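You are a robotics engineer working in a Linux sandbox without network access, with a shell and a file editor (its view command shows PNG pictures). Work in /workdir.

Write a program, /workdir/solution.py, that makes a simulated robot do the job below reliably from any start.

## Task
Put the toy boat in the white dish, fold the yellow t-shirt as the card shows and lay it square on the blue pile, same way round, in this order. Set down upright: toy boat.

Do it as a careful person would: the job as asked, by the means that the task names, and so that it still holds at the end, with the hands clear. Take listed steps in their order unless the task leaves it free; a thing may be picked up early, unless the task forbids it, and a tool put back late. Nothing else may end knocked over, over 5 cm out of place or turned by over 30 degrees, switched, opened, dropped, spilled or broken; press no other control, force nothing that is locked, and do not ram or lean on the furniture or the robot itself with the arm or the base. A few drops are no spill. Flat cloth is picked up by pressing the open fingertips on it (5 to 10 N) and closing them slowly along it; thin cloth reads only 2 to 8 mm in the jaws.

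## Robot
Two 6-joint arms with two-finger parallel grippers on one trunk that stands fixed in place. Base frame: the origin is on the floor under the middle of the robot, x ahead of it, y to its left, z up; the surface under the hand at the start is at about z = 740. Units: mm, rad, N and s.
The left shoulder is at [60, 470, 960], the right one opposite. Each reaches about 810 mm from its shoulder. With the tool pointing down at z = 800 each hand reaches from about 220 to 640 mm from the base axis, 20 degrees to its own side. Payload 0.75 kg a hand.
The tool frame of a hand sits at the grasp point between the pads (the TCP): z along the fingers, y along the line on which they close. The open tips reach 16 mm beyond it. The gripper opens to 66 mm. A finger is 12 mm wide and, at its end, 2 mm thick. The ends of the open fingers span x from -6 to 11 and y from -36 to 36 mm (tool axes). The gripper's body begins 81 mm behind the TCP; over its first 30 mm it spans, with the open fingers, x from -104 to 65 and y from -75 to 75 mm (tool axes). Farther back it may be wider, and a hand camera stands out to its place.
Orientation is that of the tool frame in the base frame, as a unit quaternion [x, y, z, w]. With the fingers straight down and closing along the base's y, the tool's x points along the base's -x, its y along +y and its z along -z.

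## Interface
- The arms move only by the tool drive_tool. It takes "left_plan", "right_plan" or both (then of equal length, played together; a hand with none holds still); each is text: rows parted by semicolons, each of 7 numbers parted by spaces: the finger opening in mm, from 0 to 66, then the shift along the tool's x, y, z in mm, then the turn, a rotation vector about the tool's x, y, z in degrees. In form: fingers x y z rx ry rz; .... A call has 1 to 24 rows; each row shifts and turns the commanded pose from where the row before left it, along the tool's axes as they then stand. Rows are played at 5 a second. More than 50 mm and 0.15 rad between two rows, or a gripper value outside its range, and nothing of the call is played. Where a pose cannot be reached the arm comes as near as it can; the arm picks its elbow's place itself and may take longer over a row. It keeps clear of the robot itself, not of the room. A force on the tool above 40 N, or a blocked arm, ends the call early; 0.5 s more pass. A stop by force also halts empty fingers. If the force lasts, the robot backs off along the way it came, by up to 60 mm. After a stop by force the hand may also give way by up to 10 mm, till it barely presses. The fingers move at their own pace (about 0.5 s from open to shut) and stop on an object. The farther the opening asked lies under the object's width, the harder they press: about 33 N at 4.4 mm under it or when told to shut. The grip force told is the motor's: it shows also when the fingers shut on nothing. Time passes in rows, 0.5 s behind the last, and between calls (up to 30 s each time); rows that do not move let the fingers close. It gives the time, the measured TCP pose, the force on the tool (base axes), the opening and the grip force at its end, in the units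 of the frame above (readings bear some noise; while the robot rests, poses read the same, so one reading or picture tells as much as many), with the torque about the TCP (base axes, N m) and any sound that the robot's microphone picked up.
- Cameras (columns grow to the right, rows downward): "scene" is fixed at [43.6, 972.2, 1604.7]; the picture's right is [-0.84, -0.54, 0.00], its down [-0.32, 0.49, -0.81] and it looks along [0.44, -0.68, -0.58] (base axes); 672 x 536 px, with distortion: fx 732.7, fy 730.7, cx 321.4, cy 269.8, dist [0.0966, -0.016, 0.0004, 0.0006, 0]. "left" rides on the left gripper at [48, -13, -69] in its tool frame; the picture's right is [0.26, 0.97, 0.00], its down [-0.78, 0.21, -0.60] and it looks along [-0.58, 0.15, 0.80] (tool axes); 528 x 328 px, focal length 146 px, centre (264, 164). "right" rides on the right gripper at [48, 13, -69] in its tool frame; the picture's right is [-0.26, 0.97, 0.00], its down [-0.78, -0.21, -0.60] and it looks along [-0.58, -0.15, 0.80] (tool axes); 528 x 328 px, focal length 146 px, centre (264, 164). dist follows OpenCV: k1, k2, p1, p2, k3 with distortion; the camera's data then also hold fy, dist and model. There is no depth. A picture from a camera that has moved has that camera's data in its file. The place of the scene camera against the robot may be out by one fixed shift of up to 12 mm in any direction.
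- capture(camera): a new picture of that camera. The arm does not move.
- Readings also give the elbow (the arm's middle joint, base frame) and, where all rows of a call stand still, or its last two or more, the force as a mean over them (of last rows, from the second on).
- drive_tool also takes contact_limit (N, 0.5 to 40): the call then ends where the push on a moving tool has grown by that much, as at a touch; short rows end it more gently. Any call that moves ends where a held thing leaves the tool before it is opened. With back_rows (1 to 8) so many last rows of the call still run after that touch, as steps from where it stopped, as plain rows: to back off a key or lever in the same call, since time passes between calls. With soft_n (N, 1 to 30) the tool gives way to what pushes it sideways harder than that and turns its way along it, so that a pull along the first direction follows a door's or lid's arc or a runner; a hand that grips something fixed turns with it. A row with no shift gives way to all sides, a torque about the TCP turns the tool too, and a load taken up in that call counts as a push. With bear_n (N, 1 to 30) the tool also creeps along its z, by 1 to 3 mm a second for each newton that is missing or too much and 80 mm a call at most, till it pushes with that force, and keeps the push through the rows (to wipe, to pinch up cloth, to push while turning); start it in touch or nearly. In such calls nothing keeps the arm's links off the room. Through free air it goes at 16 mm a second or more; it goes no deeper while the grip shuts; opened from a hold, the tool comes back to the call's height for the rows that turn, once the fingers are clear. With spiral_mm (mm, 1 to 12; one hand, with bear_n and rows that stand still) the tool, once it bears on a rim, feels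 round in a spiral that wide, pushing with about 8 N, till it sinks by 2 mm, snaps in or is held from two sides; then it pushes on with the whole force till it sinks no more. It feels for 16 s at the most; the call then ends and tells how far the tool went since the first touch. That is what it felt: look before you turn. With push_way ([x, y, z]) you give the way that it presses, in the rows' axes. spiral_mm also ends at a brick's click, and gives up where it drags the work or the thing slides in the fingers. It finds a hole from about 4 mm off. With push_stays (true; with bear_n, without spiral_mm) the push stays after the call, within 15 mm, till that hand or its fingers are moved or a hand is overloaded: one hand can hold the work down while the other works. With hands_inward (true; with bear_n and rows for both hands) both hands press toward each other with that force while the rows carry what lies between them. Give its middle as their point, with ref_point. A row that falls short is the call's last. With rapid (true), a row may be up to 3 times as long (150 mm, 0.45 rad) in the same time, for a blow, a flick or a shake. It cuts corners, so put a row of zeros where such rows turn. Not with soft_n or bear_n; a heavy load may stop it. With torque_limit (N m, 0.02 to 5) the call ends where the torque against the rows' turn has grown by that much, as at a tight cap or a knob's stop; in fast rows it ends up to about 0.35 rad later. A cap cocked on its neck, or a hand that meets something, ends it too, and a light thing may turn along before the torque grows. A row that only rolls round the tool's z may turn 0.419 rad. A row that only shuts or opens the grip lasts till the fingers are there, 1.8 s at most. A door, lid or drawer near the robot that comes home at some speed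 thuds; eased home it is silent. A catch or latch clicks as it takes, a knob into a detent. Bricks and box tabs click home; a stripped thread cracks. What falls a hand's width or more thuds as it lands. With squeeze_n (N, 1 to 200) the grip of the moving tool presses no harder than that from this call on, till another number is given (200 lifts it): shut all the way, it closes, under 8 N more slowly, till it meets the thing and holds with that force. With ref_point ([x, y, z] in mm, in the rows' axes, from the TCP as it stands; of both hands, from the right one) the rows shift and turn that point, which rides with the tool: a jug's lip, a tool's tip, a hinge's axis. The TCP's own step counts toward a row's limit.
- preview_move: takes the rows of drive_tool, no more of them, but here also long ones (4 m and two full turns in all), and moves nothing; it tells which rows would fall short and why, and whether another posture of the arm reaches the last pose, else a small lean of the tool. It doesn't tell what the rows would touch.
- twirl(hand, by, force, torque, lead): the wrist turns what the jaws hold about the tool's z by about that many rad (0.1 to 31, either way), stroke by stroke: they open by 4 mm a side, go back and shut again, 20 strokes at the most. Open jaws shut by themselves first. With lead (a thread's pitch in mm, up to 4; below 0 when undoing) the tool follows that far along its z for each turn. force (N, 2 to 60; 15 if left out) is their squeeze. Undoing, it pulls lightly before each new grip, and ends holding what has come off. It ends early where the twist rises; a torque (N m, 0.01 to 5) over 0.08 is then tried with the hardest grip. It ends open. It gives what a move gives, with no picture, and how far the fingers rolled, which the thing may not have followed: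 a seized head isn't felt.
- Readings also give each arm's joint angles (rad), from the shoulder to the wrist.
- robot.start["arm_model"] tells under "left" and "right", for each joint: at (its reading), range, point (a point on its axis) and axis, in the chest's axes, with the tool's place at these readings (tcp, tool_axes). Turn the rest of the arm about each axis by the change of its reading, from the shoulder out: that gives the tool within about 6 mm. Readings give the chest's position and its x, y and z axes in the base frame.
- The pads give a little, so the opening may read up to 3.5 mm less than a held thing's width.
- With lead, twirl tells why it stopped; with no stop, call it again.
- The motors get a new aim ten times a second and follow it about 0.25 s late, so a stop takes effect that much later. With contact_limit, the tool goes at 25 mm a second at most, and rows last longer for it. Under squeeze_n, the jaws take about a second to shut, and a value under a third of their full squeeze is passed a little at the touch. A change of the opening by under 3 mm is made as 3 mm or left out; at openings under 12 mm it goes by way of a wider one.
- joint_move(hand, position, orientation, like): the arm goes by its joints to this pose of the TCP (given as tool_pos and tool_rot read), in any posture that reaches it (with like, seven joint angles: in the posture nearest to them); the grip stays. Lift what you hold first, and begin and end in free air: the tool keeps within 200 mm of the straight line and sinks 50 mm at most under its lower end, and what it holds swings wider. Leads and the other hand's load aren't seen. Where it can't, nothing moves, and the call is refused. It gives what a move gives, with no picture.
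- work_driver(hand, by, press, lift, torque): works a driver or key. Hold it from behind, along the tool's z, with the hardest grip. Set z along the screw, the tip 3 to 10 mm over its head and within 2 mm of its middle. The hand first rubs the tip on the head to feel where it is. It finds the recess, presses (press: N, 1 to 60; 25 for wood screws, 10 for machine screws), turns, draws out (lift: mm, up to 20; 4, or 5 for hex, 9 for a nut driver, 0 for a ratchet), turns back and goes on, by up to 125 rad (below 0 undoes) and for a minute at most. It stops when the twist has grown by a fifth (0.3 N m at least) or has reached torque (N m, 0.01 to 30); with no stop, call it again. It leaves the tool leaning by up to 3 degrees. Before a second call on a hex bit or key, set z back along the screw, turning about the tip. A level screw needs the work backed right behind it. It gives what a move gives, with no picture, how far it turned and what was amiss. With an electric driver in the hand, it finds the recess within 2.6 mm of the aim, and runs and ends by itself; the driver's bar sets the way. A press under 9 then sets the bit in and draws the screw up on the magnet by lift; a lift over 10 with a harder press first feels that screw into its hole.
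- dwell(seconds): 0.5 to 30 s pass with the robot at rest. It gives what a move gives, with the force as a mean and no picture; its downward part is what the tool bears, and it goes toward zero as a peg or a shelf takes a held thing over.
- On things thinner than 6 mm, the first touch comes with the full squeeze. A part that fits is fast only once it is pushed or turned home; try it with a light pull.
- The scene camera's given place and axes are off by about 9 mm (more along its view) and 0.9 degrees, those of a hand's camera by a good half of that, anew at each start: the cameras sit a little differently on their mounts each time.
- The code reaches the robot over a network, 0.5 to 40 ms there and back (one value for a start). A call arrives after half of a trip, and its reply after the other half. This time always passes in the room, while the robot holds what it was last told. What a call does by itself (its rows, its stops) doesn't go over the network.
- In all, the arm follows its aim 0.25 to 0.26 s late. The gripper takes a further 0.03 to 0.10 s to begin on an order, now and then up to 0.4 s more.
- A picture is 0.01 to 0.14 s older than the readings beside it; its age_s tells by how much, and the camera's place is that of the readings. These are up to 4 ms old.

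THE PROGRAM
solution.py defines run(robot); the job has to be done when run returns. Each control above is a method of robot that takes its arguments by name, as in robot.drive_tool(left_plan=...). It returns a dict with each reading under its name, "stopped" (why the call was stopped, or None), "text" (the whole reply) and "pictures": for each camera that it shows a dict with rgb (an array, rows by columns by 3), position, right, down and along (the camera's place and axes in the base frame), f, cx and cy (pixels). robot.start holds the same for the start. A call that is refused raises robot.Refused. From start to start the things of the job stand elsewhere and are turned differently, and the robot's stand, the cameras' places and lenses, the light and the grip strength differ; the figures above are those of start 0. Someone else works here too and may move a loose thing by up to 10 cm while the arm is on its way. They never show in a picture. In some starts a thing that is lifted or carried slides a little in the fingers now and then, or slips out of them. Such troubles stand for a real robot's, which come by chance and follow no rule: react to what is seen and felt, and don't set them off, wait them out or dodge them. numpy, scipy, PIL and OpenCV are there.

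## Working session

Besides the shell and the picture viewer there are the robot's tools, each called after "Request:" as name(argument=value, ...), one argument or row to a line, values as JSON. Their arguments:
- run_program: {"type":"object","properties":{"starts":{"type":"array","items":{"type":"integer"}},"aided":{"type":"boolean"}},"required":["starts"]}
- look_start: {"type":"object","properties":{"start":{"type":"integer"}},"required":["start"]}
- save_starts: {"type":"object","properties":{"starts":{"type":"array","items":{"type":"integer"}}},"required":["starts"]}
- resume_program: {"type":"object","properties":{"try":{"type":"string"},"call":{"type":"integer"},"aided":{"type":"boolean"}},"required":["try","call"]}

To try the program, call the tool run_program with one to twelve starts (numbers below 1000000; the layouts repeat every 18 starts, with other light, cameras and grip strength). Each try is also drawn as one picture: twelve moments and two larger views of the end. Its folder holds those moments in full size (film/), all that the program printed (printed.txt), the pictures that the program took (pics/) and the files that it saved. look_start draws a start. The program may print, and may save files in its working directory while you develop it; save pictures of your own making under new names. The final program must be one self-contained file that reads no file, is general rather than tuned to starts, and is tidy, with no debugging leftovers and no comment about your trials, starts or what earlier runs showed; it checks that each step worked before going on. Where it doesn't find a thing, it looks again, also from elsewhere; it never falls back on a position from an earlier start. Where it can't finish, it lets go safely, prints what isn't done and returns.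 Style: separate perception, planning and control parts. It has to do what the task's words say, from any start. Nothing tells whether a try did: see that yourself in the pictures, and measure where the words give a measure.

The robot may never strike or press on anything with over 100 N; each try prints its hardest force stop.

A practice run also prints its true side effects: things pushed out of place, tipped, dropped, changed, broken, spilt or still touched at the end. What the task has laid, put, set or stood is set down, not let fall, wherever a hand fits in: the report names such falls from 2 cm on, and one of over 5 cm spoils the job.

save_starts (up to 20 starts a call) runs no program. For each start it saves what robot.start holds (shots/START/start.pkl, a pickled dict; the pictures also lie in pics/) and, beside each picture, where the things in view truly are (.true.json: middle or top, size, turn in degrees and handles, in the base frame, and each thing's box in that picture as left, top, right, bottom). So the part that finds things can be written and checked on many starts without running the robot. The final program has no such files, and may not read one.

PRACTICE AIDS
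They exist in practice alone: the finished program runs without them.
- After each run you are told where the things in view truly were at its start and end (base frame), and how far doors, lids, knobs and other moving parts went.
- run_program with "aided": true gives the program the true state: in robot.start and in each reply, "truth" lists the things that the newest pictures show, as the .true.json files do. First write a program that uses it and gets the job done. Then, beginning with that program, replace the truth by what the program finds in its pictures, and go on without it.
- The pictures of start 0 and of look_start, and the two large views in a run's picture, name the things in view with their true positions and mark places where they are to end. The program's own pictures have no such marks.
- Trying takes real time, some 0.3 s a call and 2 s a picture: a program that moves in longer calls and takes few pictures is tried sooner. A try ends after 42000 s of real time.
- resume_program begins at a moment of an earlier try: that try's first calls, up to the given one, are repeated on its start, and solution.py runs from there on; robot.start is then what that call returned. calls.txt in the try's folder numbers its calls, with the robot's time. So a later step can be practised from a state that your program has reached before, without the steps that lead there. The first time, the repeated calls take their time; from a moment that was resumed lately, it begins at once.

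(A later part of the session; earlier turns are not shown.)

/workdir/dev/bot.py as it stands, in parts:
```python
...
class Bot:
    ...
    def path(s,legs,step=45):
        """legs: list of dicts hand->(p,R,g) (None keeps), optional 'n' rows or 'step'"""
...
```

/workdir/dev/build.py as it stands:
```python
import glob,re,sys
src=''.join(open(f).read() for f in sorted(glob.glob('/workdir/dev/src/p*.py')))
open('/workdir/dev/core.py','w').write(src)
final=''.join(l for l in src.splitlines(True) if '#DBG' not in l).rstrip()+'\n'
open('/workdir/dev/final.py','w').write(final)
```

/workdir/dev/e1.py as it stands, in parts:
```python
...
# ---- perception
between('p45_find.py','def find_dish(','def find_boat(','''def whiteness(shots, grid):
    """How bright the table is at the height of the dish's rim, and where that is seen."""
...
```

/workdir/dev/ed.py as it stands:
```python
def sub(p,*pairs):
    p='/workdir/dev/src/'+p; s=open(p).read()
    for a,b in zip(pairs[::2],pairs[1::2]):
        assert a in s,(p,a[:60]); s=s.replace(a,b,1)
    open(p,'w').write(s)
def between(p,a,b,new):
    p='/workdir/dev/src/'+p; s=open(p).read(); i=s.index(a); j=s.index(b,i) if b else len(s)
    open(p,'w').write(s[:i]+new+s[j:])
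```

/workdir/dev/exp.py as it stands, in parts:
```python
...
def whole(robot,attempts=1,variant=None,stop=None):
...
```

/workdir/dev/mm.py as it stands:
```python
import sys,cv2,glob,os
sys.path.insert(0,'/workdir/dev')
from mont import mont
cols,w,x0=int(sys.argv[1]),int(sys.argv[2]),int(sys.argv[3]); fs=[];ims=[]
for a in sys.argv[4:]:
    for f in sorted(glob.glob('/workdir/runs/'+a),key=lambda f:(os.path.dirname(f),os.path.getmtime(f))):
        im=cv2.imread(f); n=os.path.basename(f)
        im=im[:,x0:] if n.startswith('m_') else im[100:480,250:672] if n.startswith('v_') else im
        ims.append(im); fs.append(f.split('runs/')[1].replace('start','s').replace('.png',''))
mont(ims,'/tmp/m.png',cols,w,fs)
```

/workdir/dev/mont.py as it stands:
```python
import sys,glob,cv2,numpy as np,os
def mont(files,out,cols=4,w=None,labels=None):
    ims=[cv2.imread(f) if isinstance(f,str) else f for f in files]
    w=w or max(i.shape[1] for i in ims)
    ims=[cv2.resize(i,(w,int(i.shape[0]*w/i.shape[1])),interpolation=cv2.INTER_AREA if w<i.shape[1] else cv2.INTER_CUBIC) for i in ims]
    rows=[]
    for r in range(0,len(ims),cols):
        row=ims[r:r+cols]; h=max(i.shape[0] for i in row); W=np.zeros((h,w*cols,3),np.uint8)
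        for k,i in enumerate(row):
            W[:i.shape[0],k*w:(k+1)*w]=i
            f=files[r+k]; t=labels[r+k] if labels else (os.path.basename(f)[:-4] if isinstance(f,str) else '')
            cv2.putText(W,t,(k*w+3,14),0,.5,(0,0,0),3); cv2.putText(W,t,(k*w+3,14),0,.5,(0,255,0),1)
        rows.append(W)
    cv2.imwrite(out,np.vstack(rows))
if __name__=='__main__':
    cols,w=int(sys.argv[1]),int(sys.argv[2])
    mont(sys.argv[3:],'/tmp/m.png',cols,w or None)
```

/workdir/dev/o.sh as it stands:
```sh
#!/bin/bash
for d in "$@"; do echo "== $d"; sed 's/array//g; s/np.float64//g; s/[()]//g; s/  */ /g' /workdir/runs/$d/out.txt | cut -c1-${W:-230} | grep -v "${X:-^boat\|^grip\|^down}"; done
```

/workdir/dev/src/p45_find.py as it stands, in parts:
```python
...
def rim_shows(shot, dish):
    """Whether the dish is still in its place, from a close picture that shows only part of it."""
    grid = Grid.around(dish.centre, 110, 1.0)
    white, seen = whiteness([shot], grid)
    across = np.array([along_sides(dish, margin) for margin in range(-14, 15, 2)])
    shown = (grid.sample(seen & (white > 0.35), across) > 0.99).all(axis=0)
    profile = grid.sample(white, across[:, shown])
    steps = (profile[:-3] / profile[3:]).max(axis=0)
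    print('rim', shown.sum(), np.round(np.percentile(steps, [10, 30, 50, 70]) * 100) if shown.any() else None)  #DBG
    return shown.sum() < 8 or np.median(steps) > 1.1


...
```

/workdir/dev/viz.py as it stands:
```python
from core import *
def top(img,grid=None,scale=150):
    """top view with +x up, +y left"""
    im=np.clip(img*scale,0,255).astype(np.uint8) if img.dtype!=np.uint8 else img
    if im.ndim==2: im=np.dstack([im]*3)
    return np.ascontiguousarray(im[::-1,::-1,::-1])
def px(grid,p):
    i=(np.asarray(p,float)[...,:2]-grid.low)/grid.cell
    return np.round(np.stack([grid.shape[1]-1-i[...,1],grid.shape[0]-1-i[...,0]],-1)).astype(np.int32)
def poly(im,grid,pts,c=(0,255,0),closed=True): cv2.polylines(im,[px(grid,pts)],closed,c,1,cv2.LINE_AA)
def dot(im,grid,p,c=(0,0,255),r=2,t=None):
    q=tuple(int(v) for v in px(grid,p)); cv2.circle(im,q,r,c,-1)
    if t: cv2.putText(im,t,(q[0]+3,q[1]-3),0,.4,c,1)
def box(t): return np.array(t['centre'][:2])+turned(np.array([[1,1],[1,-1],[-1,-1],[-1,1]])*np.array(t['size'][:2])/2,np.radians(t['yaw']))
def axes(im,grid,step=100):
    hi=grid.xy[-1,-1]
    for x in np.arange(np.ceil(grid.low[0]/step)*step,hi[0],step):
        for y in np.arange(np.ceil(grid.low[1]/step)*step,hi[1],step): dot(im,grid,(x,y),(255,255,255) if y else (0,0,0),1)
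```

```bash
cd /workdir; X=zzz dev/o.sh 027_start16 027_start11 027_start3 027_start8
```

```text
== 027_start16
[32 t=22.6 r=58] surveyed Boxcentre=[338. , 272.5], yaw=0.15037141285444589, size=[217.2, 180.2] {'name': 'folded blue t-shirt', 'centre': [345.0, 276.0, 771.0], 'size': [189.0, 229.0, 21.0], 'yaw': -83.0, 'tilt': 0, 'foot_top_z':
dish Boxcentre=[560.7, 172.1], yaw=1.8347600489671967, size=[121.7, 96.3] [562.0, 176.0, 751.0]
boat Boxcentre=[ 465.3, -207.7], yaw=2.13611411575297, size=[59.7, 28.3] [470.0, -204.0, 757.0]
grip 27.0 [ 0.4 -0.9 1.4]
down 27.0 [2. 1.5 2.9] [-9.6 -9.1 5.4]
dish Boxcentre=[559.8, 172.3], yaw=1.832916142807453, size=[121.8, 96.4] [562.0, 176.0, 751.0]
boat Boxcentre=[ 503.5, -100.2], yaw=-0.7646190088625531, size=[59.4, 28.7] [508.0, -97.0, 757.0]
grip 27.0 [ 2.9 -1.5 4. ]
rim 10 [ 99. 99. 101. 111.]
The dish has been moved.
down 27.0 [-0.3 -2.1 7.6] [-8.4 12.3 3.6]
dish Boxcentre=[533.7, 229.4], yaw=1.886766608274157, size=[121.6, 96.4] [536.0, 232.0, 751.0]
boat Boxcentre=[ 500.3, -104.9], yaw=-0.7386799350899, size=[58.9, 28.6] [506.0, -102.0, 757.0]
grip 27.0 [2.1 0.1 4.6]
rim 18 [120. 127. 154. 178.]
down 27.0 [3. 0.7 4.4] [-7.5 3.5 10. ]
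dish Boxcentre=[532.3, 227.9], yaw=1.8925468662621194, size=[122.1, 96.8] [534.0, 230.0, 751.0]
boat Boxcentre=[535. , 229.6], yaw=-0.7550161504921498, size=[60.4, 28.5] [538.0, 232.0, 762.0]
dish Boxcentre=[532. , 227.6], yaw=1.8925468662621194, size=[122.1, 97.2] [534.0, 230.0, 751.0]
boat Boxcentre=[534.1, 230.2], yaw=-0.7569693333828056, size=[60.4, 28.2] [538.0, 232.0, 762.0]
Done.
[97 t=111.1 r=394] end {'name': 'toy boat', 'centre': [538.0, 232.0, 762.0], 'size': [60.0, 28.0, 35.0], 'yaw': -43.0, 'tilt': 0, 'foot_top_z': [745.0, 780.0]}
== 027_start11
[32 t=21.8 r=58] surveyed Boxcentre=[337.1, 299.3], yaw=0.034469106735381436, size=[215.5, 186.9] {'name': 'folded blue t-shirt', 'centre': [347.0, 306.0, 771.0], 'size': [189.0, 229.0, 21.0], 'yaw': -90.0, 'tilt': 0, 'foot_top_z'
dish Boxcentre=[566.1, 128.5], yaw=2.1224513047400984, size=[120.7, 95.2] [570.0, 132.0, 751.0]
boat Boxcentre=[ 496.6, -172. ], yaw=2.262188630844306, size=[58.3, 27.1] [503.0, -167.0, 757.0]
grip 27.0 [ 0.6 -0.2 1.2]
down 27.0 [0.1 1. 0.5] [8.5 8.1 0.8]
dish Boxcentre=[565.3, 128.5], yaw=2.12017080660915, size=[120.8, 95. ] [570.0, 132.0, 751.0]
boat Boxcentre=[518.9, -62.5], yaw=-0.7707107969404401, size=[57.6, 28.7] [526.0, -57.0, 757.0]
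grip 27.0 [-1.7 -1.3 1.8]
rim 20 [148. 165. 190. 202.]
down 27.0 [0.8 0.5 0.3] [-2.2 -0.5 4.9]
dish Boxcentre=[565.3, 129.2], yaw=2.1206494765255783, size=[121.3, 95.3] [570.0, 132.0, 751.0]
boat Boxcentre=[566.5, 129. ], yaw=-0.5605233501634945, size=[60.4, 27.6] [572.0, 131.0, 762.0]
dish Boxcentre=[565.5, 129. ], yaw=2.1183585587768645, size=[121.1, 95.3] [570.0, 132.0, 751.0]
boat Boxcentre=[566.9, 128.7], yaw=-0.5597543946311241, size=[60.8, 27.7] [572.0, 131.0, 762.0]
Done.
[76 t=79.2 r=221] end {'name': 'toy boat', 'centre': [572.0, 131.0, 762.0], 'size': [60.0, 28.0, 35.0], 'yaw': -32.0, 'tilt': 0, 'foot_top_z': [745.0, 780.0]}
== 027_start3
[32 t=22.4 r=59] surveyed Boxcentre=[308. , 256.2], yaw=-0.017239707000518578, size=[215.9, 182. ] {'name': 'folded blue t-shirt', 'centre': [320.0, 261.0, 771.0], 'size': [189.0, 229.0, 21.0], 'yaw': -92.0, 'tilt': 0, 'foot_top_z
dish Boxcentre=[523.3, 95.2], yaw=1.6517004226490082, size=[121.3, 96.1] [529.0, 100.0, 751.0]
boat Boxcentre=[ 528.3, -187. ], yaw=2.7986381030476943, size=[59.3, 27.4] [537.0, -186.0, 757.0]
grip 26.9 [-0.7 1.3 1.9]
down 22.4 [3.7 2.5 7. ] [-12.4 -13.3 9.6]
dish Boxcentre=[523.5, 94.7], yaw=1.6490674717925444, size=[121.4, 96.5] [529.0, 100.0, 751.0]
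boat Boxcentre=[483.2, -20. ], yaw=2.32864082161258, size=[57.7, 28.8] [492.0, -18.0, 757.0]
grip 27.2 [ 1.7 -2.3 5.3]
rim 15 [125. 161. 172. 186.]
down 26.9 [2.1 1.3 7.4] [-11.3 8.7 10. ]
dish Boxcentre=[523.2, 94.9], yaw=1.6438368902535743, size=[121.7, 96.6] [529.0, 100.0, 751.0]
boat Boxcentre=[527.1, 94.4], yaw=2.4754470877986203, size=[60., 27.] [532.0, 99.0, 762.0]
dish Boxcentre=[523.2, 95. ], yaw=1.6461252197426033, size=[121. , 96.1] [529.0, 100.0, 751.0]
boat Boxcentre=[526.6, 94.8], yaw=2.4621534549794397, size=[59.7, 26.5] [532.0, 99.0, 762.0]
Done.
[73 t=72.6 r=173] end {'name': 'toy boat', 'centre': [532.0, 99.0, 762.0], 'size': [60.0, 28.0, 35.0], 'yaw': 141.0, 'tilt': 0, 'foot_top_z': [745.0, 780.0]}
== 027_start8
[32 t=23.6 r=61] surveyed Boxcentre=[389.6, 402.3], yaw=-0.13552773524191508, size=[215.6, 180.9] {'name': 'folded blue t-shirt', 'centre': [395.0, 403.0, 771.0], 'size': [189.0, 229.0, 21.0], 'yaw': -99.0, 'tilt': 0, 'foot_top_z'
dish Boxcentre=[603.4, 292.3], yaw=1.5152977807323538, size=[121.8, 96.7] [600.0, 291.0, 751.0]
boat Boxcentre=[ 559.8, -152.1], yaw=1.6902455534932117, size=[59.5, 29.4] [555.0, -153.0, 757.0]
grip 27.1 [ 0.3 -1.1 2.3]
down 27.1 [1. 2. 2.1] [1.7 1.6 5.8]
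dish Boxcentre=[603.8, 292.2], yaw=1.5137154635706833, size=[121.7, 96.7] [600.0, 291.0, 751.0]
boat Boxcentre=[462.3, -21.3], yaw=-0.7703157890766796, size=[59.4, 28.6] [458.0, -23.0, 757.0]
grip 27.1 [ 0.7 -1.1 2.5]
rim 19 [144. 153. 183. 194.]
down 27.1 [0. 0.7 3.1] [-5.4 2.3 9.1]
dish Boxcentre=[604.1, 292.1], yaw=1.5063695331778633, size=[122. , 97.5] [600.0, 291.0, 751.0]
boat Boxcentre=[602.2, 293.2], yaw=-0.304855571611208, size=[61.4, 27.9] [599.0, 292.0, 762.0]
dish Boxcentre=[603.9, 292.1], yaw=1.5108681448912251, size=[122.2, 97.4] [600.0, 291.0, 751.0]
boat Boxcentre=[602. , 293.4], yaw=-0.30592053537467834, size=[61.4, 28.2] [599.0, 292.0, 762.0]
Done.
[72 t=80.0 r=209] end {'name': 'toy boat', 'centre': [599.0, 292.0, 762.0], 'size': [60.0, 28.0, 35.0], 'yaw': -18.0, 'tilt': 0, 'foot_top_z': [745.0, 780.0]}
```

```bash
cd /workdir/dev; python3 - <<'E'
from ed import *
sub('p45_find.py','shown.sum() < 8 or np.median(steps) > 1.1','shown.sum() < 5 or np.median(steps) > 1.2')
E
python3 build.py; cat > /workdir/solution.py <<'E'
import sys; sys.path.insert(0,'/workdir/dev')
from exp import *
def run(robot):
    core.ROUNDS=7; whole(robot,1)
E
```

```text
(no output)
```

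Request:
run_program(
  starts=[0,1,2,3,4,5,6,7,8,9,10,11],
  aided=true,
)

```text
start 0: the program ran to its end; ended at 348 s after 278 calls; force stops 0; side effects: none; picture: runs/028_start0/film.png
truly, at the start (base frame, mm): toy boat middle [544.0, -12.0, 757.0], turned -153.0 degrees; white dish top [562.0, 216.0, 745.0], turned -91.0 degrees; yellow t-shirt middle [347.0, -12.0, 768.0], its own corners (two of the hem, then the upper outer ends) [[291.0, 22.0, 742.0], [296.0, -70.0, 742.0], [319.0, -104.0, 741.0], [326.0, 79.0, 741.0]], the middle of its top edge [439.0, -57.0, 742.0], 21% lying open; folded blue t-shirt middle [356.0, 272.0, 771.0], turned -77.0 degrees; folded blue t-shirt middle [358.0, 270.0, 750.0], turned -80.0 degrees; white dish middle [562.0, 216.0, 751.0], turned -91.0 degrees
truly, at the end (base frame, mm): toy boat middle [567.0, 216.0, 762.0], turned 154.0 degrees; white dish top [562.0, 216.0, 745.0], turned -91.0 degrees; yellow t-shirt middle [332.0, 278.0, 800.0], its own corners (two of the hem, then the upper outer ends) [[382.0, 345.0, 788.0], [384.0, 217.0, 795.0], [376.0, 266.0, 788.0], [359.0, 263.0, 796.0]], the middle of its top edge [435.0, 328.0, 784.0], 26% lying open; folded blue t-shirt middle [348.0, 273.0, 771.0], turned -74.0 degrees; folded blue t-shirt middle [349.0, 275.0, 750.0], turned -74.0 degrees; white dish middle [562.0, 216.0, 751.0], turned -91.0 degrees

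start 1: the program ran to its end; ended at 320 s after 269 calls; force stops 0; side effects: none; picture: runs/028_start1/film.png
truly, at the start (base frame, mm): toy boat middle [510.0, -177.0, 757.0], turned 29.0 degrees; white dish top [571.0, 226.0, 745.0], turned -113.0 degrees; yellow t-shirt middle [418.0, -13.0, 768.0], its own corners (two of the hem, then the upper outer ends) [[352.0, -5.0, 742.0], [395.0, -87.0, 742.0], [429.0, -109.0, 741.0], [361.0, 61.0, 741.0]], the middle of its top edge [519.0, -17.0, 742.0], 20% lying open; folded blue t-shirt middle [344.0, 288.0, 771.0], turned -94.0 degrees; folded blue t-shirt middle [342.0, 276.0, 750.0], turned -96.0 degrees; white dish middle [571.0, 226.0, 751.0], turned -113.0 degrees
truly, at the end (base frame, mm): toy boat middle [572.0, 227.0, 762.0], turned -26.0 degrees; white dish top [572.0, 226.0, 745.0], turned -113.0 degrees; yellow t-shirt middle [344.0, -170.0, 754.0], its own corners (two of the hem, then the upper outer ends) [[394.0, -37.0, 744.0], [323.0, 47.0, 742.0], [443.0, -129.0, 746.0], [395.0, -323.0, 746.0]], the middle of its top edge [351.0, -326.0, 742.0], 50% lying open; folded blue t-shirt middle [344.0, 288.0, 771.0], turned -94.0 degrees; folded blue t-shirt middle [342.0, 276.0, 750.0], turned -96.0 degrees; white dish middle [572.0, 226.0, 751.0], turned -113.0 degrees

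start 2: the program ran to its end; ended at 277 s after 225 calls; force stops 0; side effects: none; picture: runs/028_start2/film.png
truly, at the start (base frame, mm): toy boat middle [470.0, -258.0, 757.0], turned 90.0 degrees; white dish top [627.0, 130.0, 745.0], turned -109.0 degrees; yellow t-shirt middle [367.0, -85.0, 768.0], its own corners (two of the hem, then the upper outer ends) [[309.0, -55.0, 742.0], [319.0, -146.0, 742.0], [343.0, -179.0, 741.0], [341.0, 5.0, 741.0]], the middle of its top edge [461.0, -126.0, 742.0], 20% lying open; folded blue t-shirt middle [360.0, 198.0, 771.0], turned -80.0 degrees; folded blue t-shirt middle [362.0, 196.0, 750.0], turned -82.0 degrees; white dish middle [627.0, 130.0, 751.0], turned -109.0 degrees
truly, at the end (base frame, mm): toy boat middle [630.0, 128.0, 762.0], turned -31.0 degrees; white dish top [627.0, 131.0, 745.0], turned -109.0 degrees; yellow t-shirt middle [364.0, 201.0, 796.0], its own corners (two of the hem, then the upper outer ends) [[392.0, 270.0, 785.0], [363.0, 121.0, 789.0], [470.0, 125.0, 783.0], [439.0, 189.0, 792.0]], the middle of its top edge [440.0, 247.0, 783.0], 31% lying open; folded blue t-shirt middle [360.0, 198.0, 771.0], turned -80.0 degrees; folded blue t-shirt middle [362.0, 196.0, 750.0], turned -82.0 degrees

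start 3: the program ran to its end; ended at 342 s after 283 calls; force stops 1, the hardest at 40 N; side effects: none; picture: runs/028_start3/film.png
truly, at the start (base frame, mm): toy boat middle [537.0, -186.0, 757.0], turned 161.0 degrees; white dish top [529.0, 100.0, 745.0], turned -86.0 degrees; yellow t-shirt middle [341.0, -30.0, 768.0], its own corners (two of the hem, then the upper outer ends) [[278.0, -13.0, 742.0], [308.0, -100.0, 742.0], [338.0, -127.0, 741.0], [296.0, 52.0, 741.0]], the middle of its top edge [441.0, -49.0, 742.0], 20% lying open; folded blue t-shirt middle [320.0, 261.0, 771.0], turned -92.0 degrees; folded blue t-shirt middle [318.0, 251.0, 750.0], turned -94.0 degrees; white dish middle [529.0, 100.0, 751.0], turned -86.0 degrees; folding card middle [754.0, -13.0, 872.0], turned -83.0 degrees
truly, at the end (base frame, mm): toy boat middle [532.0, 108.0, 762.0], turned 141.0 degrees; yellow t-shirt middle [485.0, -243.0, 749.0], its own corners (two of the hem, then the upper outer ends) [[594.0, -57.0, 765.0], [595.0, -257.0, 758.0], [473.0, -419.0, 766.0], [310.0, -146.0, 741.0]], the middle of its top edge [343.0, -362.0, 746.0], 67% lying open; folded blue t-shirt middle [320.0, 261.0, 771.0], turned -92.0 degrees; folded blue t-shirt middle [318.0, 251.0, 750.0], turned -94.0 degrees; white dish middle [528.0, 109.0, 751.0], turned -87.0 degrees

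start 4: the program ran to its end; ended at 413 s after 342 calls; force stops 0; side effects: none; picture: runs/028_start4/film.png
truly, at the start (base frame, mm): toy boat middle [478.0, -294.0, 757.0], turned 48.0 degrees; white dish top [644.0, -90.0, 745.0], turned -106.0 degrees; yellow t-shirt middle [288.0, -103.0, 768.0], its own corners (two of the hem, then the upper outer ends) [[265.0, -41.0, 742.0], [211.0, -115.0, 742.0], [207.0, -156.0, 741.0], [329.0, -19.0, 741.0]], the middle of its top edge [329.0, -196.0, 742.0], 21% lying open; folded blue t-shirt middle [547.0, 131.0, 771.0], turned -133.0 degrees; folded blue t-shirt middle [540.0, 125.0, 750.0], turned -136.0 degrees; folding card middle [712.0, -322.0, 872.0], turned -131.0 degrees; white dish middle [644.0, -90.0, 751.0], turned -106.0 degrees
truly, at the end (base frame, mm): toy boat middle [651.0, -83.0, 762.0], turned 34.0 degrees; white dish top [644.0, -90.0, 745.0], turned -106.0 degrees; yellow t-shirt middle [531.0, 128.0, 796.0], its own corners (two of the hem, then the upper outer ends) [[577.0, 149.0, 783.0], [509.0, 127.0, 801.0], [527.0, 84.0, 783.0], [575.0, 96.0, 791.0]], the middle of its top edge [647.0, 43.0, 753.0], 29% lying open; folded blue t-shirt middle [549.0, 133.0, 771.0], turned -131.0 degrees; folded blue t-shirt middle [545.0, 127.0, 750.0], turned -134.0 degrees; folding card middle [712.0, -322.0, 872.0], turned -131.0 degrees

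start 5: the program ran to its end; ended at 283 s after 238 calls; force stops 0; side effects: none; picture: runs/028_start5/film.png
truly, at the start (base frame, mm): toy boat middle [421.0, -201.0, 757.0], turned -129.0 degrees; white dish top [651.0, 177.0, 745.0], turned -124.0 degrees; yellow t-shirt middle [362.0, -39.0, 768.0], its own corners (two of the hem, then the upper outer ends) [[301.0, -14.0, 742.0], [320.0, -104.0, 742.0], [347.0, -134.0, 741.0], [327.0, 48.0, 741.0]], the middle of its top edge [459.0, -70.0, 742.0], 20% lying open; folded blue t-shirt middle [342.0, 315.0, 771.0], turned -92.0 degrees; folded blue t-shirt middle [341.0, 305.0, 750.0], turned -94.0 degrees; white dish middle [651.0, 177.0, 751.0], turned -124.0 degrees
truly, at the end (base frame, mm): toy boat middle [653.0, 179.0, 762.0], turned 154.0 degrees; white dish top [651.0, 177.0, 745.0], turned -124.0 degrees; yellow t-shirt middle [298.0, 298.0, 800.0], its own corners (two of the hem, then the upper outer ends) [[340.0, 381.0, 796.0], [335.0, 299.0, 784.0], [336.0, 269.0, 805.0], [365.0, 279.0, 782.0]], the middle of its top edge [416.0, 308.0, 783.0], 27% lying open; folded blue t-shirt middle [324.0, 315.0, 771.0], turned -79.0 degrees; folded blue t-shirt middle [325.0, 318.0, 750.0], turned -80.0 degrees

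start 6: the program ran to its end; ended at 269 s after 224 calls; force stops 0; side effects: none; picture: runs/028_start6/film.png
truly, at the start (base frame, mm): toy boat middle [507.0, -210.0, 757.0], turned 146.0 degrees; white dish top [580.0, 152.0, 745.0], turned -73.0 degrees; yellow t-shirt middle [397.0, -60.0, 768.0], its own corners (two of the hem, then the upper outer ends) [[341.0, -26.0, 742.0], [346.0, -118.0, 742.0], [369.0, -152.0, 741.0], [376.0, 31.0, 741.0]], the middle of its top edge [489.0, -105.0, 742.0], 20% lying open; folded blue t-shirt middle [350.0, 206.0, 771.0], turned -94.0 degrees; folded blue t-shirt middle [348.0, 194.0, 750.0], turned -96.0 degrees
truly, at the end (base frame, mm): toy boat middle [584.0, 153.0, 762.0], turned 149.0 degrees; white dish top [580.0, 152.0, 745.0], turned -73.0 degrees; yellow t-shirt middle [347.0, 214.0, 799.0], its own corners (two of the hem, then the upper outer ends) [[385.0, 255.0, 786.0], [332.0, 179.0, 801.0], [418.0, 127.0, 782.0], [424.0, 197.0, 787.0]], the middle of its top edge [442.0, 256.0, 784.0], 28% lying open; folded blue t-shirt middle [350.0, 206.0, 771.0], turned -94.0 degrees; folded blue t-shirt middle [348.0, 194.0, 750.0], turned -96.0 degrees; white dish middle [580.0, 152.0, 751.0], turned -73.0 degrees

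start 7: the program ran to its end; ended at 320 s after 264 calls; force stops 1, the hardest at 40 N; side effects: none; picture: runs/028_start7/film.png
truly, at the start (base frame, mm): toy boat middle [415.0, -81.0, 757.0], turned -151.0 degrees; white dish top [664.0, 261.0, 745.0], turned -88.0 degrees; yellow t-shirt middle [339.0, 81.0, 768.0], its own corners (two of the hem, then the upper outer ends) [[286.0, 119.0, 742.0], [284.0, 27.0, 742.0], [303.0, -9.0, 741.0], [325.0, 173.0, 741.0]], the middle of its top edge [426.0, 29.0, 742.0], 21% lying open; folded blue t-shirt middle [396.0, 371.0, 771.0], turned -107.0 degrees; folded blue t-shirt middle [391.0, 363.0, 750.0], turned -110.0 degrees; white dish middle [664.0, 261.0, 751.0], turned -88.0 degrees
truly, at the end (base frame, mm): toy boat middle [664.0, 261.0, 762.0], turned 162.0 degrees; white dish top [664.0, 261.0, 745.0], turned -88.0 degrees; yellow t-shirt middle [286.0, -84.0, 751.0], its own corners (two of the hem, then the upper outer ends) [[255.0, 155.0, 743.0], [424.0, 45.0, 742.0], [295.0, -221.0, 750.0], [384.0, -78.0, 752.0]], the middle of its top edge [271.0, -281.0, 754.0], 46% lying open; folded blue t-shirt middle [396.0, 371.0, 771.0], turned -107.0 degrees; folded blue t-shirt middle [391.0, 363.0, 750.0], turned -110.0 degrees; white dish middle [664.0, 261.0, 751.0], turned -88.0 degrees

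start 8: the program ran to its end; ended at 300 s after 236 calls; force stops 0; side effects: none; picture: runs/028_start8/film.png
truly, at the start (base frame, mm): toy boat middle [555.0, -153.0, 757.0], turned 97.0 degrees; white dish top [600.0, 291.0, 745.0], turned -94.0 degrees; yellow t-shirt middle [389.0, 104.0, 768.0], its own corners (two of the hem, then the upper outer ends) [[323.0, 110.0, 742.0], [368.0, 30.0, 742.0], [402.0, 9.0, 741.0], [330.0, 177.0, 741.0]], the middle of its top edge [490.0, 102.0, 742.0], 20% lying open; folded blue t-shirt middle [395.0, 403.0, 771.0], turned -99.0 degrees; folded blue t-shirt middle [392.0, 389.0, 750.0], turned -102.0 degrees; white dish middle [600.0, 291.0, 751.0], turned -94.0 degrees
truly, at the end (base frame, mm): toy boat middle [600.0, 289.0, 762.0], turned -20.0 degrees; white dish top [600.0, 291.0, 745.0], turned -94.0 degrees; yellow t-shirt middle [395.0, 413.0, 796.0], its own corners (two of the hem, then the upper outer ends) [[444.0, 430.0, 789.0], [387.0, 352.0, 795.0], [466.0, 308.0, 783.0], [445.0, 371.0, 791.0]], the middle of its top edge [518.0, 450.0, 755.0], 29% lying open; folded blue t-shirt middle [390.0, 403.0, 771.0], turned -98.0 degrees; folded blue t-shirt middle [391.0, 396.0, 750.0], turned -99.0 degrees; white dish middle [600.0, 291.0, 751.0], turned -94.0 degrees

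start 9: the program ran to its end; ended at 264 s after 219 calls; force stops 0; side effects: none; picture: runs/028_start9/film.png
truly, at the start (base frame, mm): toy boat middle [483.0, -72.0, 757.0], turned -88.0 degrees; white dish top [596.0, 211.0, 745.0], turned -121.0 degrees; yellow t-shirt middle [426.0, 55.0, 768.0], its own corners (two of the hem, then the upper outer ends) [[362.0, 68.0, 742.0], [397.0, -17.0, 742.0], [429.0, -41.0, 741.0], [375.0, 134.0, 741.0]], the middle of its top edge [527.0, 43.0, 742.0], 20% lying open; folded blue t-shirt middle [354.0, 308.0, 771.0], turned -90.0 degrees; folded blue t-shirt middle [353.0, 298.0, 750.0], turned -93.0 degrees; white dish middle [596.0, 211.0, 751.0], turned -121.0 degrees
truly, at the end (base frame, mm): toy boat middle [593.0, 213.0, 762.0], turned -26.0 degrees; white dish top [596.0, 212.0, 745.0], turned -121.0 degrees; yellow t-shirt middle [322.0, 310.0, 803.0], its own corners (two of the hem, then the upper outer ends) [[379.0, 328.0, 788.0], [342.0, 263.0, 788.0], [345.0, 255.0, 794.0], [361.0, 240.0, 782.0]], the middle of its top edge [416.0, 301.0, 783.0], 23% lying open; folded blue t-shirt middle [341.0, 310.0, 771.0], turned -92.0 degrees; folded blue t-shirt middle [344.0, 310.0, 750.0], turned -90.0 degrees; white dish middle [596.0, 212.0, 751.0], turned -121.0 degrees

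start 10: the program ran to its end; ended at 402 s after 325 calls; force stops 0; side effects: none; picture: runs/028_start10/film.png
truly, at the start (base frame, mm): toy boat middle [411.0, -225.0, 757.0], turned -130.0 degrees; white dish top [568.0, 261.0, 745.0], turned -85.0 degrees; yellow t-shirt middle [402.0, 19.0, 768.0], its own corners (two of the hem, then the upper outer ends) [[340.0, 39.0, 742.0], [366.0, -49.0, 742.0], [395.0, -77.0, 741.0], [361.0, 103.0, 741.0]], the middle of its top edge [501.0, -4.0, 742.0], 20% lying open; folded blue t-shirt middle [360.0, 293.0, 771.0], turned -85.0 degrees; folded blue t-shirt middle [362.0, 287.0, 750.0], turned -88.0 degrees; white dish middle [568.0, 261.0, 751.0], turned -85.0 degrees
truly, at the end (base frame, mm): toy boat middle [575.0, 260.0, 762.0], turned 157.0 degrees; white dish top [568.0, 261.0, 745.0], turned -85.0 degrees; yellow t-shirt middle [327.0, 293.0, 798.0], its own corners (two of the hem, then the upper outer ends) [[353.0, 358.0, 787.0], [351.0, 277.0, 791.0], [386.0, 309.0, 783.0], [395.0, 261.0, 783.0]], the middle of its top edge [429.0, 377.0, 769.0], 26% lying open; folded blue t-shirt middle [335.0, 286.0, 771.0], turned -71.0 degrees; folded blue t-shirt middle [334.0, 285.0, 750.0], turned -72.0 degrees; white dish middle [568.0, 261.0, 751.0], turned -85.0 degrees

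start 11: the program ran to its end; ended at 275 s after 227 calls; force stops 0; side effects: none; picture: runs/028_start11/film.png
truly, at the start (base frame, mm): toy boat middle [503.0, -167.0, 757.0], turned 130.0 degrees; white dish top [570.0, 132.0, 745.0], turned -58.0 degrees; yellow t-shirt middle [413.0, 27.0, 768.0], its own corners (two of the hem, then the upper outer ends) [[348.0, 20.0, 742.0], [407.0, -50.0, 742.0], [445.0, -64.0, 741.0], [342.0, 87.0, 741.0]], the middle of its top edge [513.0, 45.0, 742.0], 20% lying open; folded blue t-shirt middle [347.0, 306.0, 771.0], turned -90.0 degrees; folded blue t-shirt middle [346.0, 297.0, 750.0], turned -93.0 degrees; white dish middle [570.0, 132.0, 751.0], turned -58.0 degrees
truly, at the end (base frame, mm): toy boat middle [573.0, 131.0, 762.0], turned -33.0 degrees; white dish top [570.0, 132.0, 745.0], turned -58.0 degrees; yellow t-shirt middle [451.0, -172.0, 750.0], its own corners (two of the hem, then the upper outer ends) [[603.0, -15.0, 762.0], [597.0, -47.0, 765.0], [421.0, -232.0, 761.0], [356.0, -256.0, 786.0]], the middle of its top edge [285.0, -282.0, 742.0], 45% lying open; folded blue t-shirt middle [347.0, 306.0, 771.0], turned -90.0 degrees; folded blue t-shirt middle [346.0, 297.0, 750.0], turned -93.0 degrees; white dish middle [570.0, 132.0, 751.0], turned -58.0 degrees
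```

```bash
cd /workdir; for s in 0 1 2 3 4 5 6 7 8 9 10 11; do echo "== $s"; grep -h "hem fit\|on pile\|size\b.*out\|Not done\|Done\|again\|Error\|end {\|STOPPED" runs/028_start$s/out.txt | sed 's/array//g; s/np.float64//g; s/[()]//g; s/  */ /g; s/Framecentre.*print/print/; s/Boxcentre.*off/off/' | cut -c1-130; done
```

```text
== 0
Trying again: the fingers missed the boat
hem fit 0.00 None print 468.0
hem fit 0.83 print 0.0
hem fit 1.00 print 0.0
hem fit 1.00 print 0.0
on pile off [2.8 2.7] 0.9 4.2
 size [-18.2 8.5] out 6.550423978699413 emblem 235 [-73. 13.1] crease 0.13917686
TypeError: can't multiply sequence by non-int of type 'numpy.bool'
[278 t=348.3 r=3814] end {'name': 'toy boat', 'centre': [567.0, 216.0, 762.0], 'size': [60.0, 28.0, 35.0], 'yaw': 154.0, 'tilt': 0
== 1
hem fit 0.00 None print 452.0
hem fit 1.00 print 0.0
hem fit 0.65 print 0.0
hem fit 0.14 print 0.0
hem fit 0.00 None print 0.0
hem fit 1.00 print 0.0
[222 t=263.3 r=3157] STOPPED stopped in row 16 left hand: the held thing left the tool; the commanded pose is now the measured one
Looking at the shirt again: the cloth slipped or the move was cut short
hem fit 0.08 print 2472.0
Not done: the t-shirt is not folded neatly on the pile the shirt would not lie flat.
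[269 t=320.1 r=3732] end {'name': 'toy boat', 'centre': [572.0, 227.0, 762.0], 'size': [60.0, 28.0, 35.0], 'yaw': -26.0, 'tilt': 0
== 2
hem fit 0.00 None print 424.0
hem fit 0.92 print 0.0
hem fit 1.00 print 0.0
on pile off [ 3.3 -4.5] 8.7 22.2
 size [ 2.5 22.7] out 3.7325348978250474 emblem 219 [-56. 38.3] crease 0.026287198
TypeError: can't multiply sequence by non-int of type 'numpy.bool'
[225 t=277.0 r=3081] end {'name': 'toy boat', 'centre': [630.0, 128.0, 762.0], 'size': [60.0, 28.0, 35.0], 'yaw': -31.0, 'tilt': 0
== 3
hem fit 0.00 None print 428.0
hem fit 0.73 print 0.0
[119 t=127.4 r=1184] STOPPED stopped in row 1 right hand: the held thing left the tool; the commanded pose is now the measured one
Looking at the shirt again: the cloth slipped or the move was cut short
hem fit 0.00 None print 468.0
hem fit 0.39 print 2260.0
[160 t=179.2 r=1937] STOPPED stopped in row 2 right hand: the force on the tool passed its limit at 40 N the readings are from aft
Looking at the shirt again: the fingers don't catch the cloth
hem fit 0.38 print 2092.0
[199 t=227.5 r=2941] STOPPED stopped in row 14 left hand: the held thing left the tool; the commanded pose is now the measured one
Looking at the shirt again: the cloth slipped or the move was cut short
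hem fit 0.00 None print 1376.0
hem fit 0.96 print 3712.0
Not done: the t-shirt is not folded neatly on the pile the shirt would not lie flat.
[283 t=342.2 r=4395] end {'name': 'toy boat', 'centre': [532.0, 108.0, 762.0], 'size': [60.0, 28.0, 35.0], 'yaw': 141.0, 'tilt': 0
== 4
Trying again: the fingers missed the boat
hem fit 0.00 None print 560.0
Looking at the shirt again: a move would leave the arms' reach
hem fit 0.00 None print 820.0
hem fit 0.71 print 0.0
hem fit 0.76 print 0.0
hem fit 1.00 print 0.0
hem fit 1.00 print 16.0
hem fit 1.00 print 0.0
on pile off [-11.7 14. ] 7.0 27.0
 size [-13.2 -12.2] out 3.1424527566009317 emblem 223 [-88.5 6.9] crease 0.05694621
on pile off [-20.5 8. ] 3.5 26.1
 size [-12.9 -8.7] out 8.947482865284405 emblem 208 [-84.7 8.5] crease 0.0947714
on pile off [-25.1 3.7] -1.4 27.2
 size [ -8.3 -12.3] out 8.096841860816127 emblem 162 [-82.8 8.4] crease 0.16912234
on pile off [-25.5 3. ] -8.2 39.1
 size [-13.4 -11.6] out 9.14951897039876 emblem 231 [-62.9 1.3] crease 0.202878
TypeError: can't multiply sequence by non-int of type 'numpy.bool'
[342 t=412.6 r=4738] end {'name': 'toy boat', 'centre': [651.0, -83.0, 762.0], 'size': [60.0, 28.0, 35.0], 'yaw': 34.0, 'tilt': 0,
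== 5
hem fit 0.00 None print 356.0
hem fit 1.00 print 0.0
hem fit 0.96 print 0.0
on pile off [-13.1 -0.7] -3.4 18.9
 size [-21.5 11.4] out 6.997014090513844 emblem 207 [-78.1 9.7] crease 0.069582954
TypeError: can't multiply sequence by non-int of type 'numpy.bool'
[238 t=282.6 r=3206] end {'name': 'toy boat', 'centre': [653.0, 179.0, 762.0], 'size': [60.0, 28.0, 35.0], 'yaw': 154.0, 'tilt': 0
== 6
hem fit 0.00 None print 788.0
hem fit 1.00 print 0.0
hem fit 1.00 print 0.0
on pile off [-5.7 2.8] 3.2 11.3
 size [-9.3 11.3] out 4.9055673381186296 emblem 159 [-53.8 25.9] crease 0.060527805
TypeError: can't multiply sequence by non-int of type 'numpy.bool'
[224 t=269.0 r=2894] end {'name': 'toy boat', 'centre': [584.0, 153.0, 762.0], 'size': [60.0, 28.0, 35.0], 'yaw': 149.0, 'tilt': 0
== 7
Trying again: the fingers missed the boat
hem fit 0.00 None print 420.0
[96 t=109.1 r=445] STOPPED stopped in row 13 right hand: the force on the tool passed its limit at 40 N the readings are from afte
Looking at the shirt again: the cloth slipped or the move was cut short
hem fit 0.00 None print 260.0
hem fit 0.41 print 3036.0
hem fit 0.28 print 0.0
hem fit 0.00 None print 0.0
hem fit 0.29 print 1332.0
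hem fit 0.34 print 1760.0
Not done: the t-shirt is not folded neatly on the pile the shirt would not lie flat.
[264 t=319.7 r=3492] end {'name': 'toy boat', 'centre': [664.0, 261.0, 762.0], 'size': [60.0, 28.0, 35.0], 'yaw': 162.0, 'tilt': 0
== 8
hem fit 0.00 None print 200.0
hem fit 1.00 print 0.0
hem fit 1.00 print 0.0
on pile off [4.2 6.8] -0.2 7.1
 size [-1.8 17.2] out 6.432896583344046 emblem 188 [-60.4 23.5] crease 0.054008808
TypeError: can't multiply sequence by non-int of type 'numpy.bool'
[236 t=299.9 r=3335] end {'name': 'toy boat', 'centre': [600.0, 289.0, 762.0], 'size': [60.0, 28.0, 35.0], 'yaw': -20.0, 'tilt': 0
== 9
hem fit 0.00 None print 268.0
hem fit 1.00 print 0.0
hem fit 1.00 print 0.0
on pile off [-2.8 -7. ] -10.2 24.0
 size [-39.7 -7. ] out 6.660805063944466 emblem 242 [-75.2 18.6] crease 0.12127288
TypeError: can't multiply sequence by non-int of type 'numpy.bool'
[219 t=264.3 r=3111] end {'name': 'toy boat', 'centre': [593.0, 213.0, 762.0], 'size': [60.0, 28.0, 35.0], 'yaw': -26.0, 'tilt': 0
== 10
Trying again: the fingers missed the boat
hem fit 0.00 None print 288.0
hem fit 0.30 print 1036.0
Looking at the shirt again: the fingers don't catch the cloth
hem fit 0.34 print 1276.0
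hem fit 1.00 print 0.0
hem fit 1.00 print 0.0
on pile off [ 5.6 11.5] 6.5 23.1
 size [-11.5 -28.1] out 4.366899942826677 emblem 201 [-77.9 13.4] crease 0.036096524
TypeError: can't multiply sequence by non-int of type 'numpy.bool'
[325 t=402.3 r=4203] end {'name': 'toy boat', 'centre': [575.0, 260.0, 762.0], 'size': [60.0, 28.0, 35.0], 'yaw': 157.0, 'tilt': 0
== 11
hem fit 0.00 None print 576.0
hem fit 1.00 print 0.0
hem fit 1.00 print 0.0
Not done: the t-shirt is not folded neatly on the pile the fingers don't catch the cloth.
[227 t=274.6 r=3182] end {'name': 'toy boat', 'centre': [573.0, 131.0, 762.0], 'size': [60.0, 28.0, 35.0], 'yaw': -33.0, 'tilt': 0
```

```bash
cd /workdir; python3 dev/mm.py 4 470 0 '028_start0/m_*pile.png' '028_start2/m_*pile.png' '028_start4/m_*pile.png' '028_start5/m_*pile.png' '028_start6/m_*pile.png' '028_start8/m_*pile.png' '028_start9/m_*pile.png' '028_start10/m_*pile.png'
```

```text
(no output)
```

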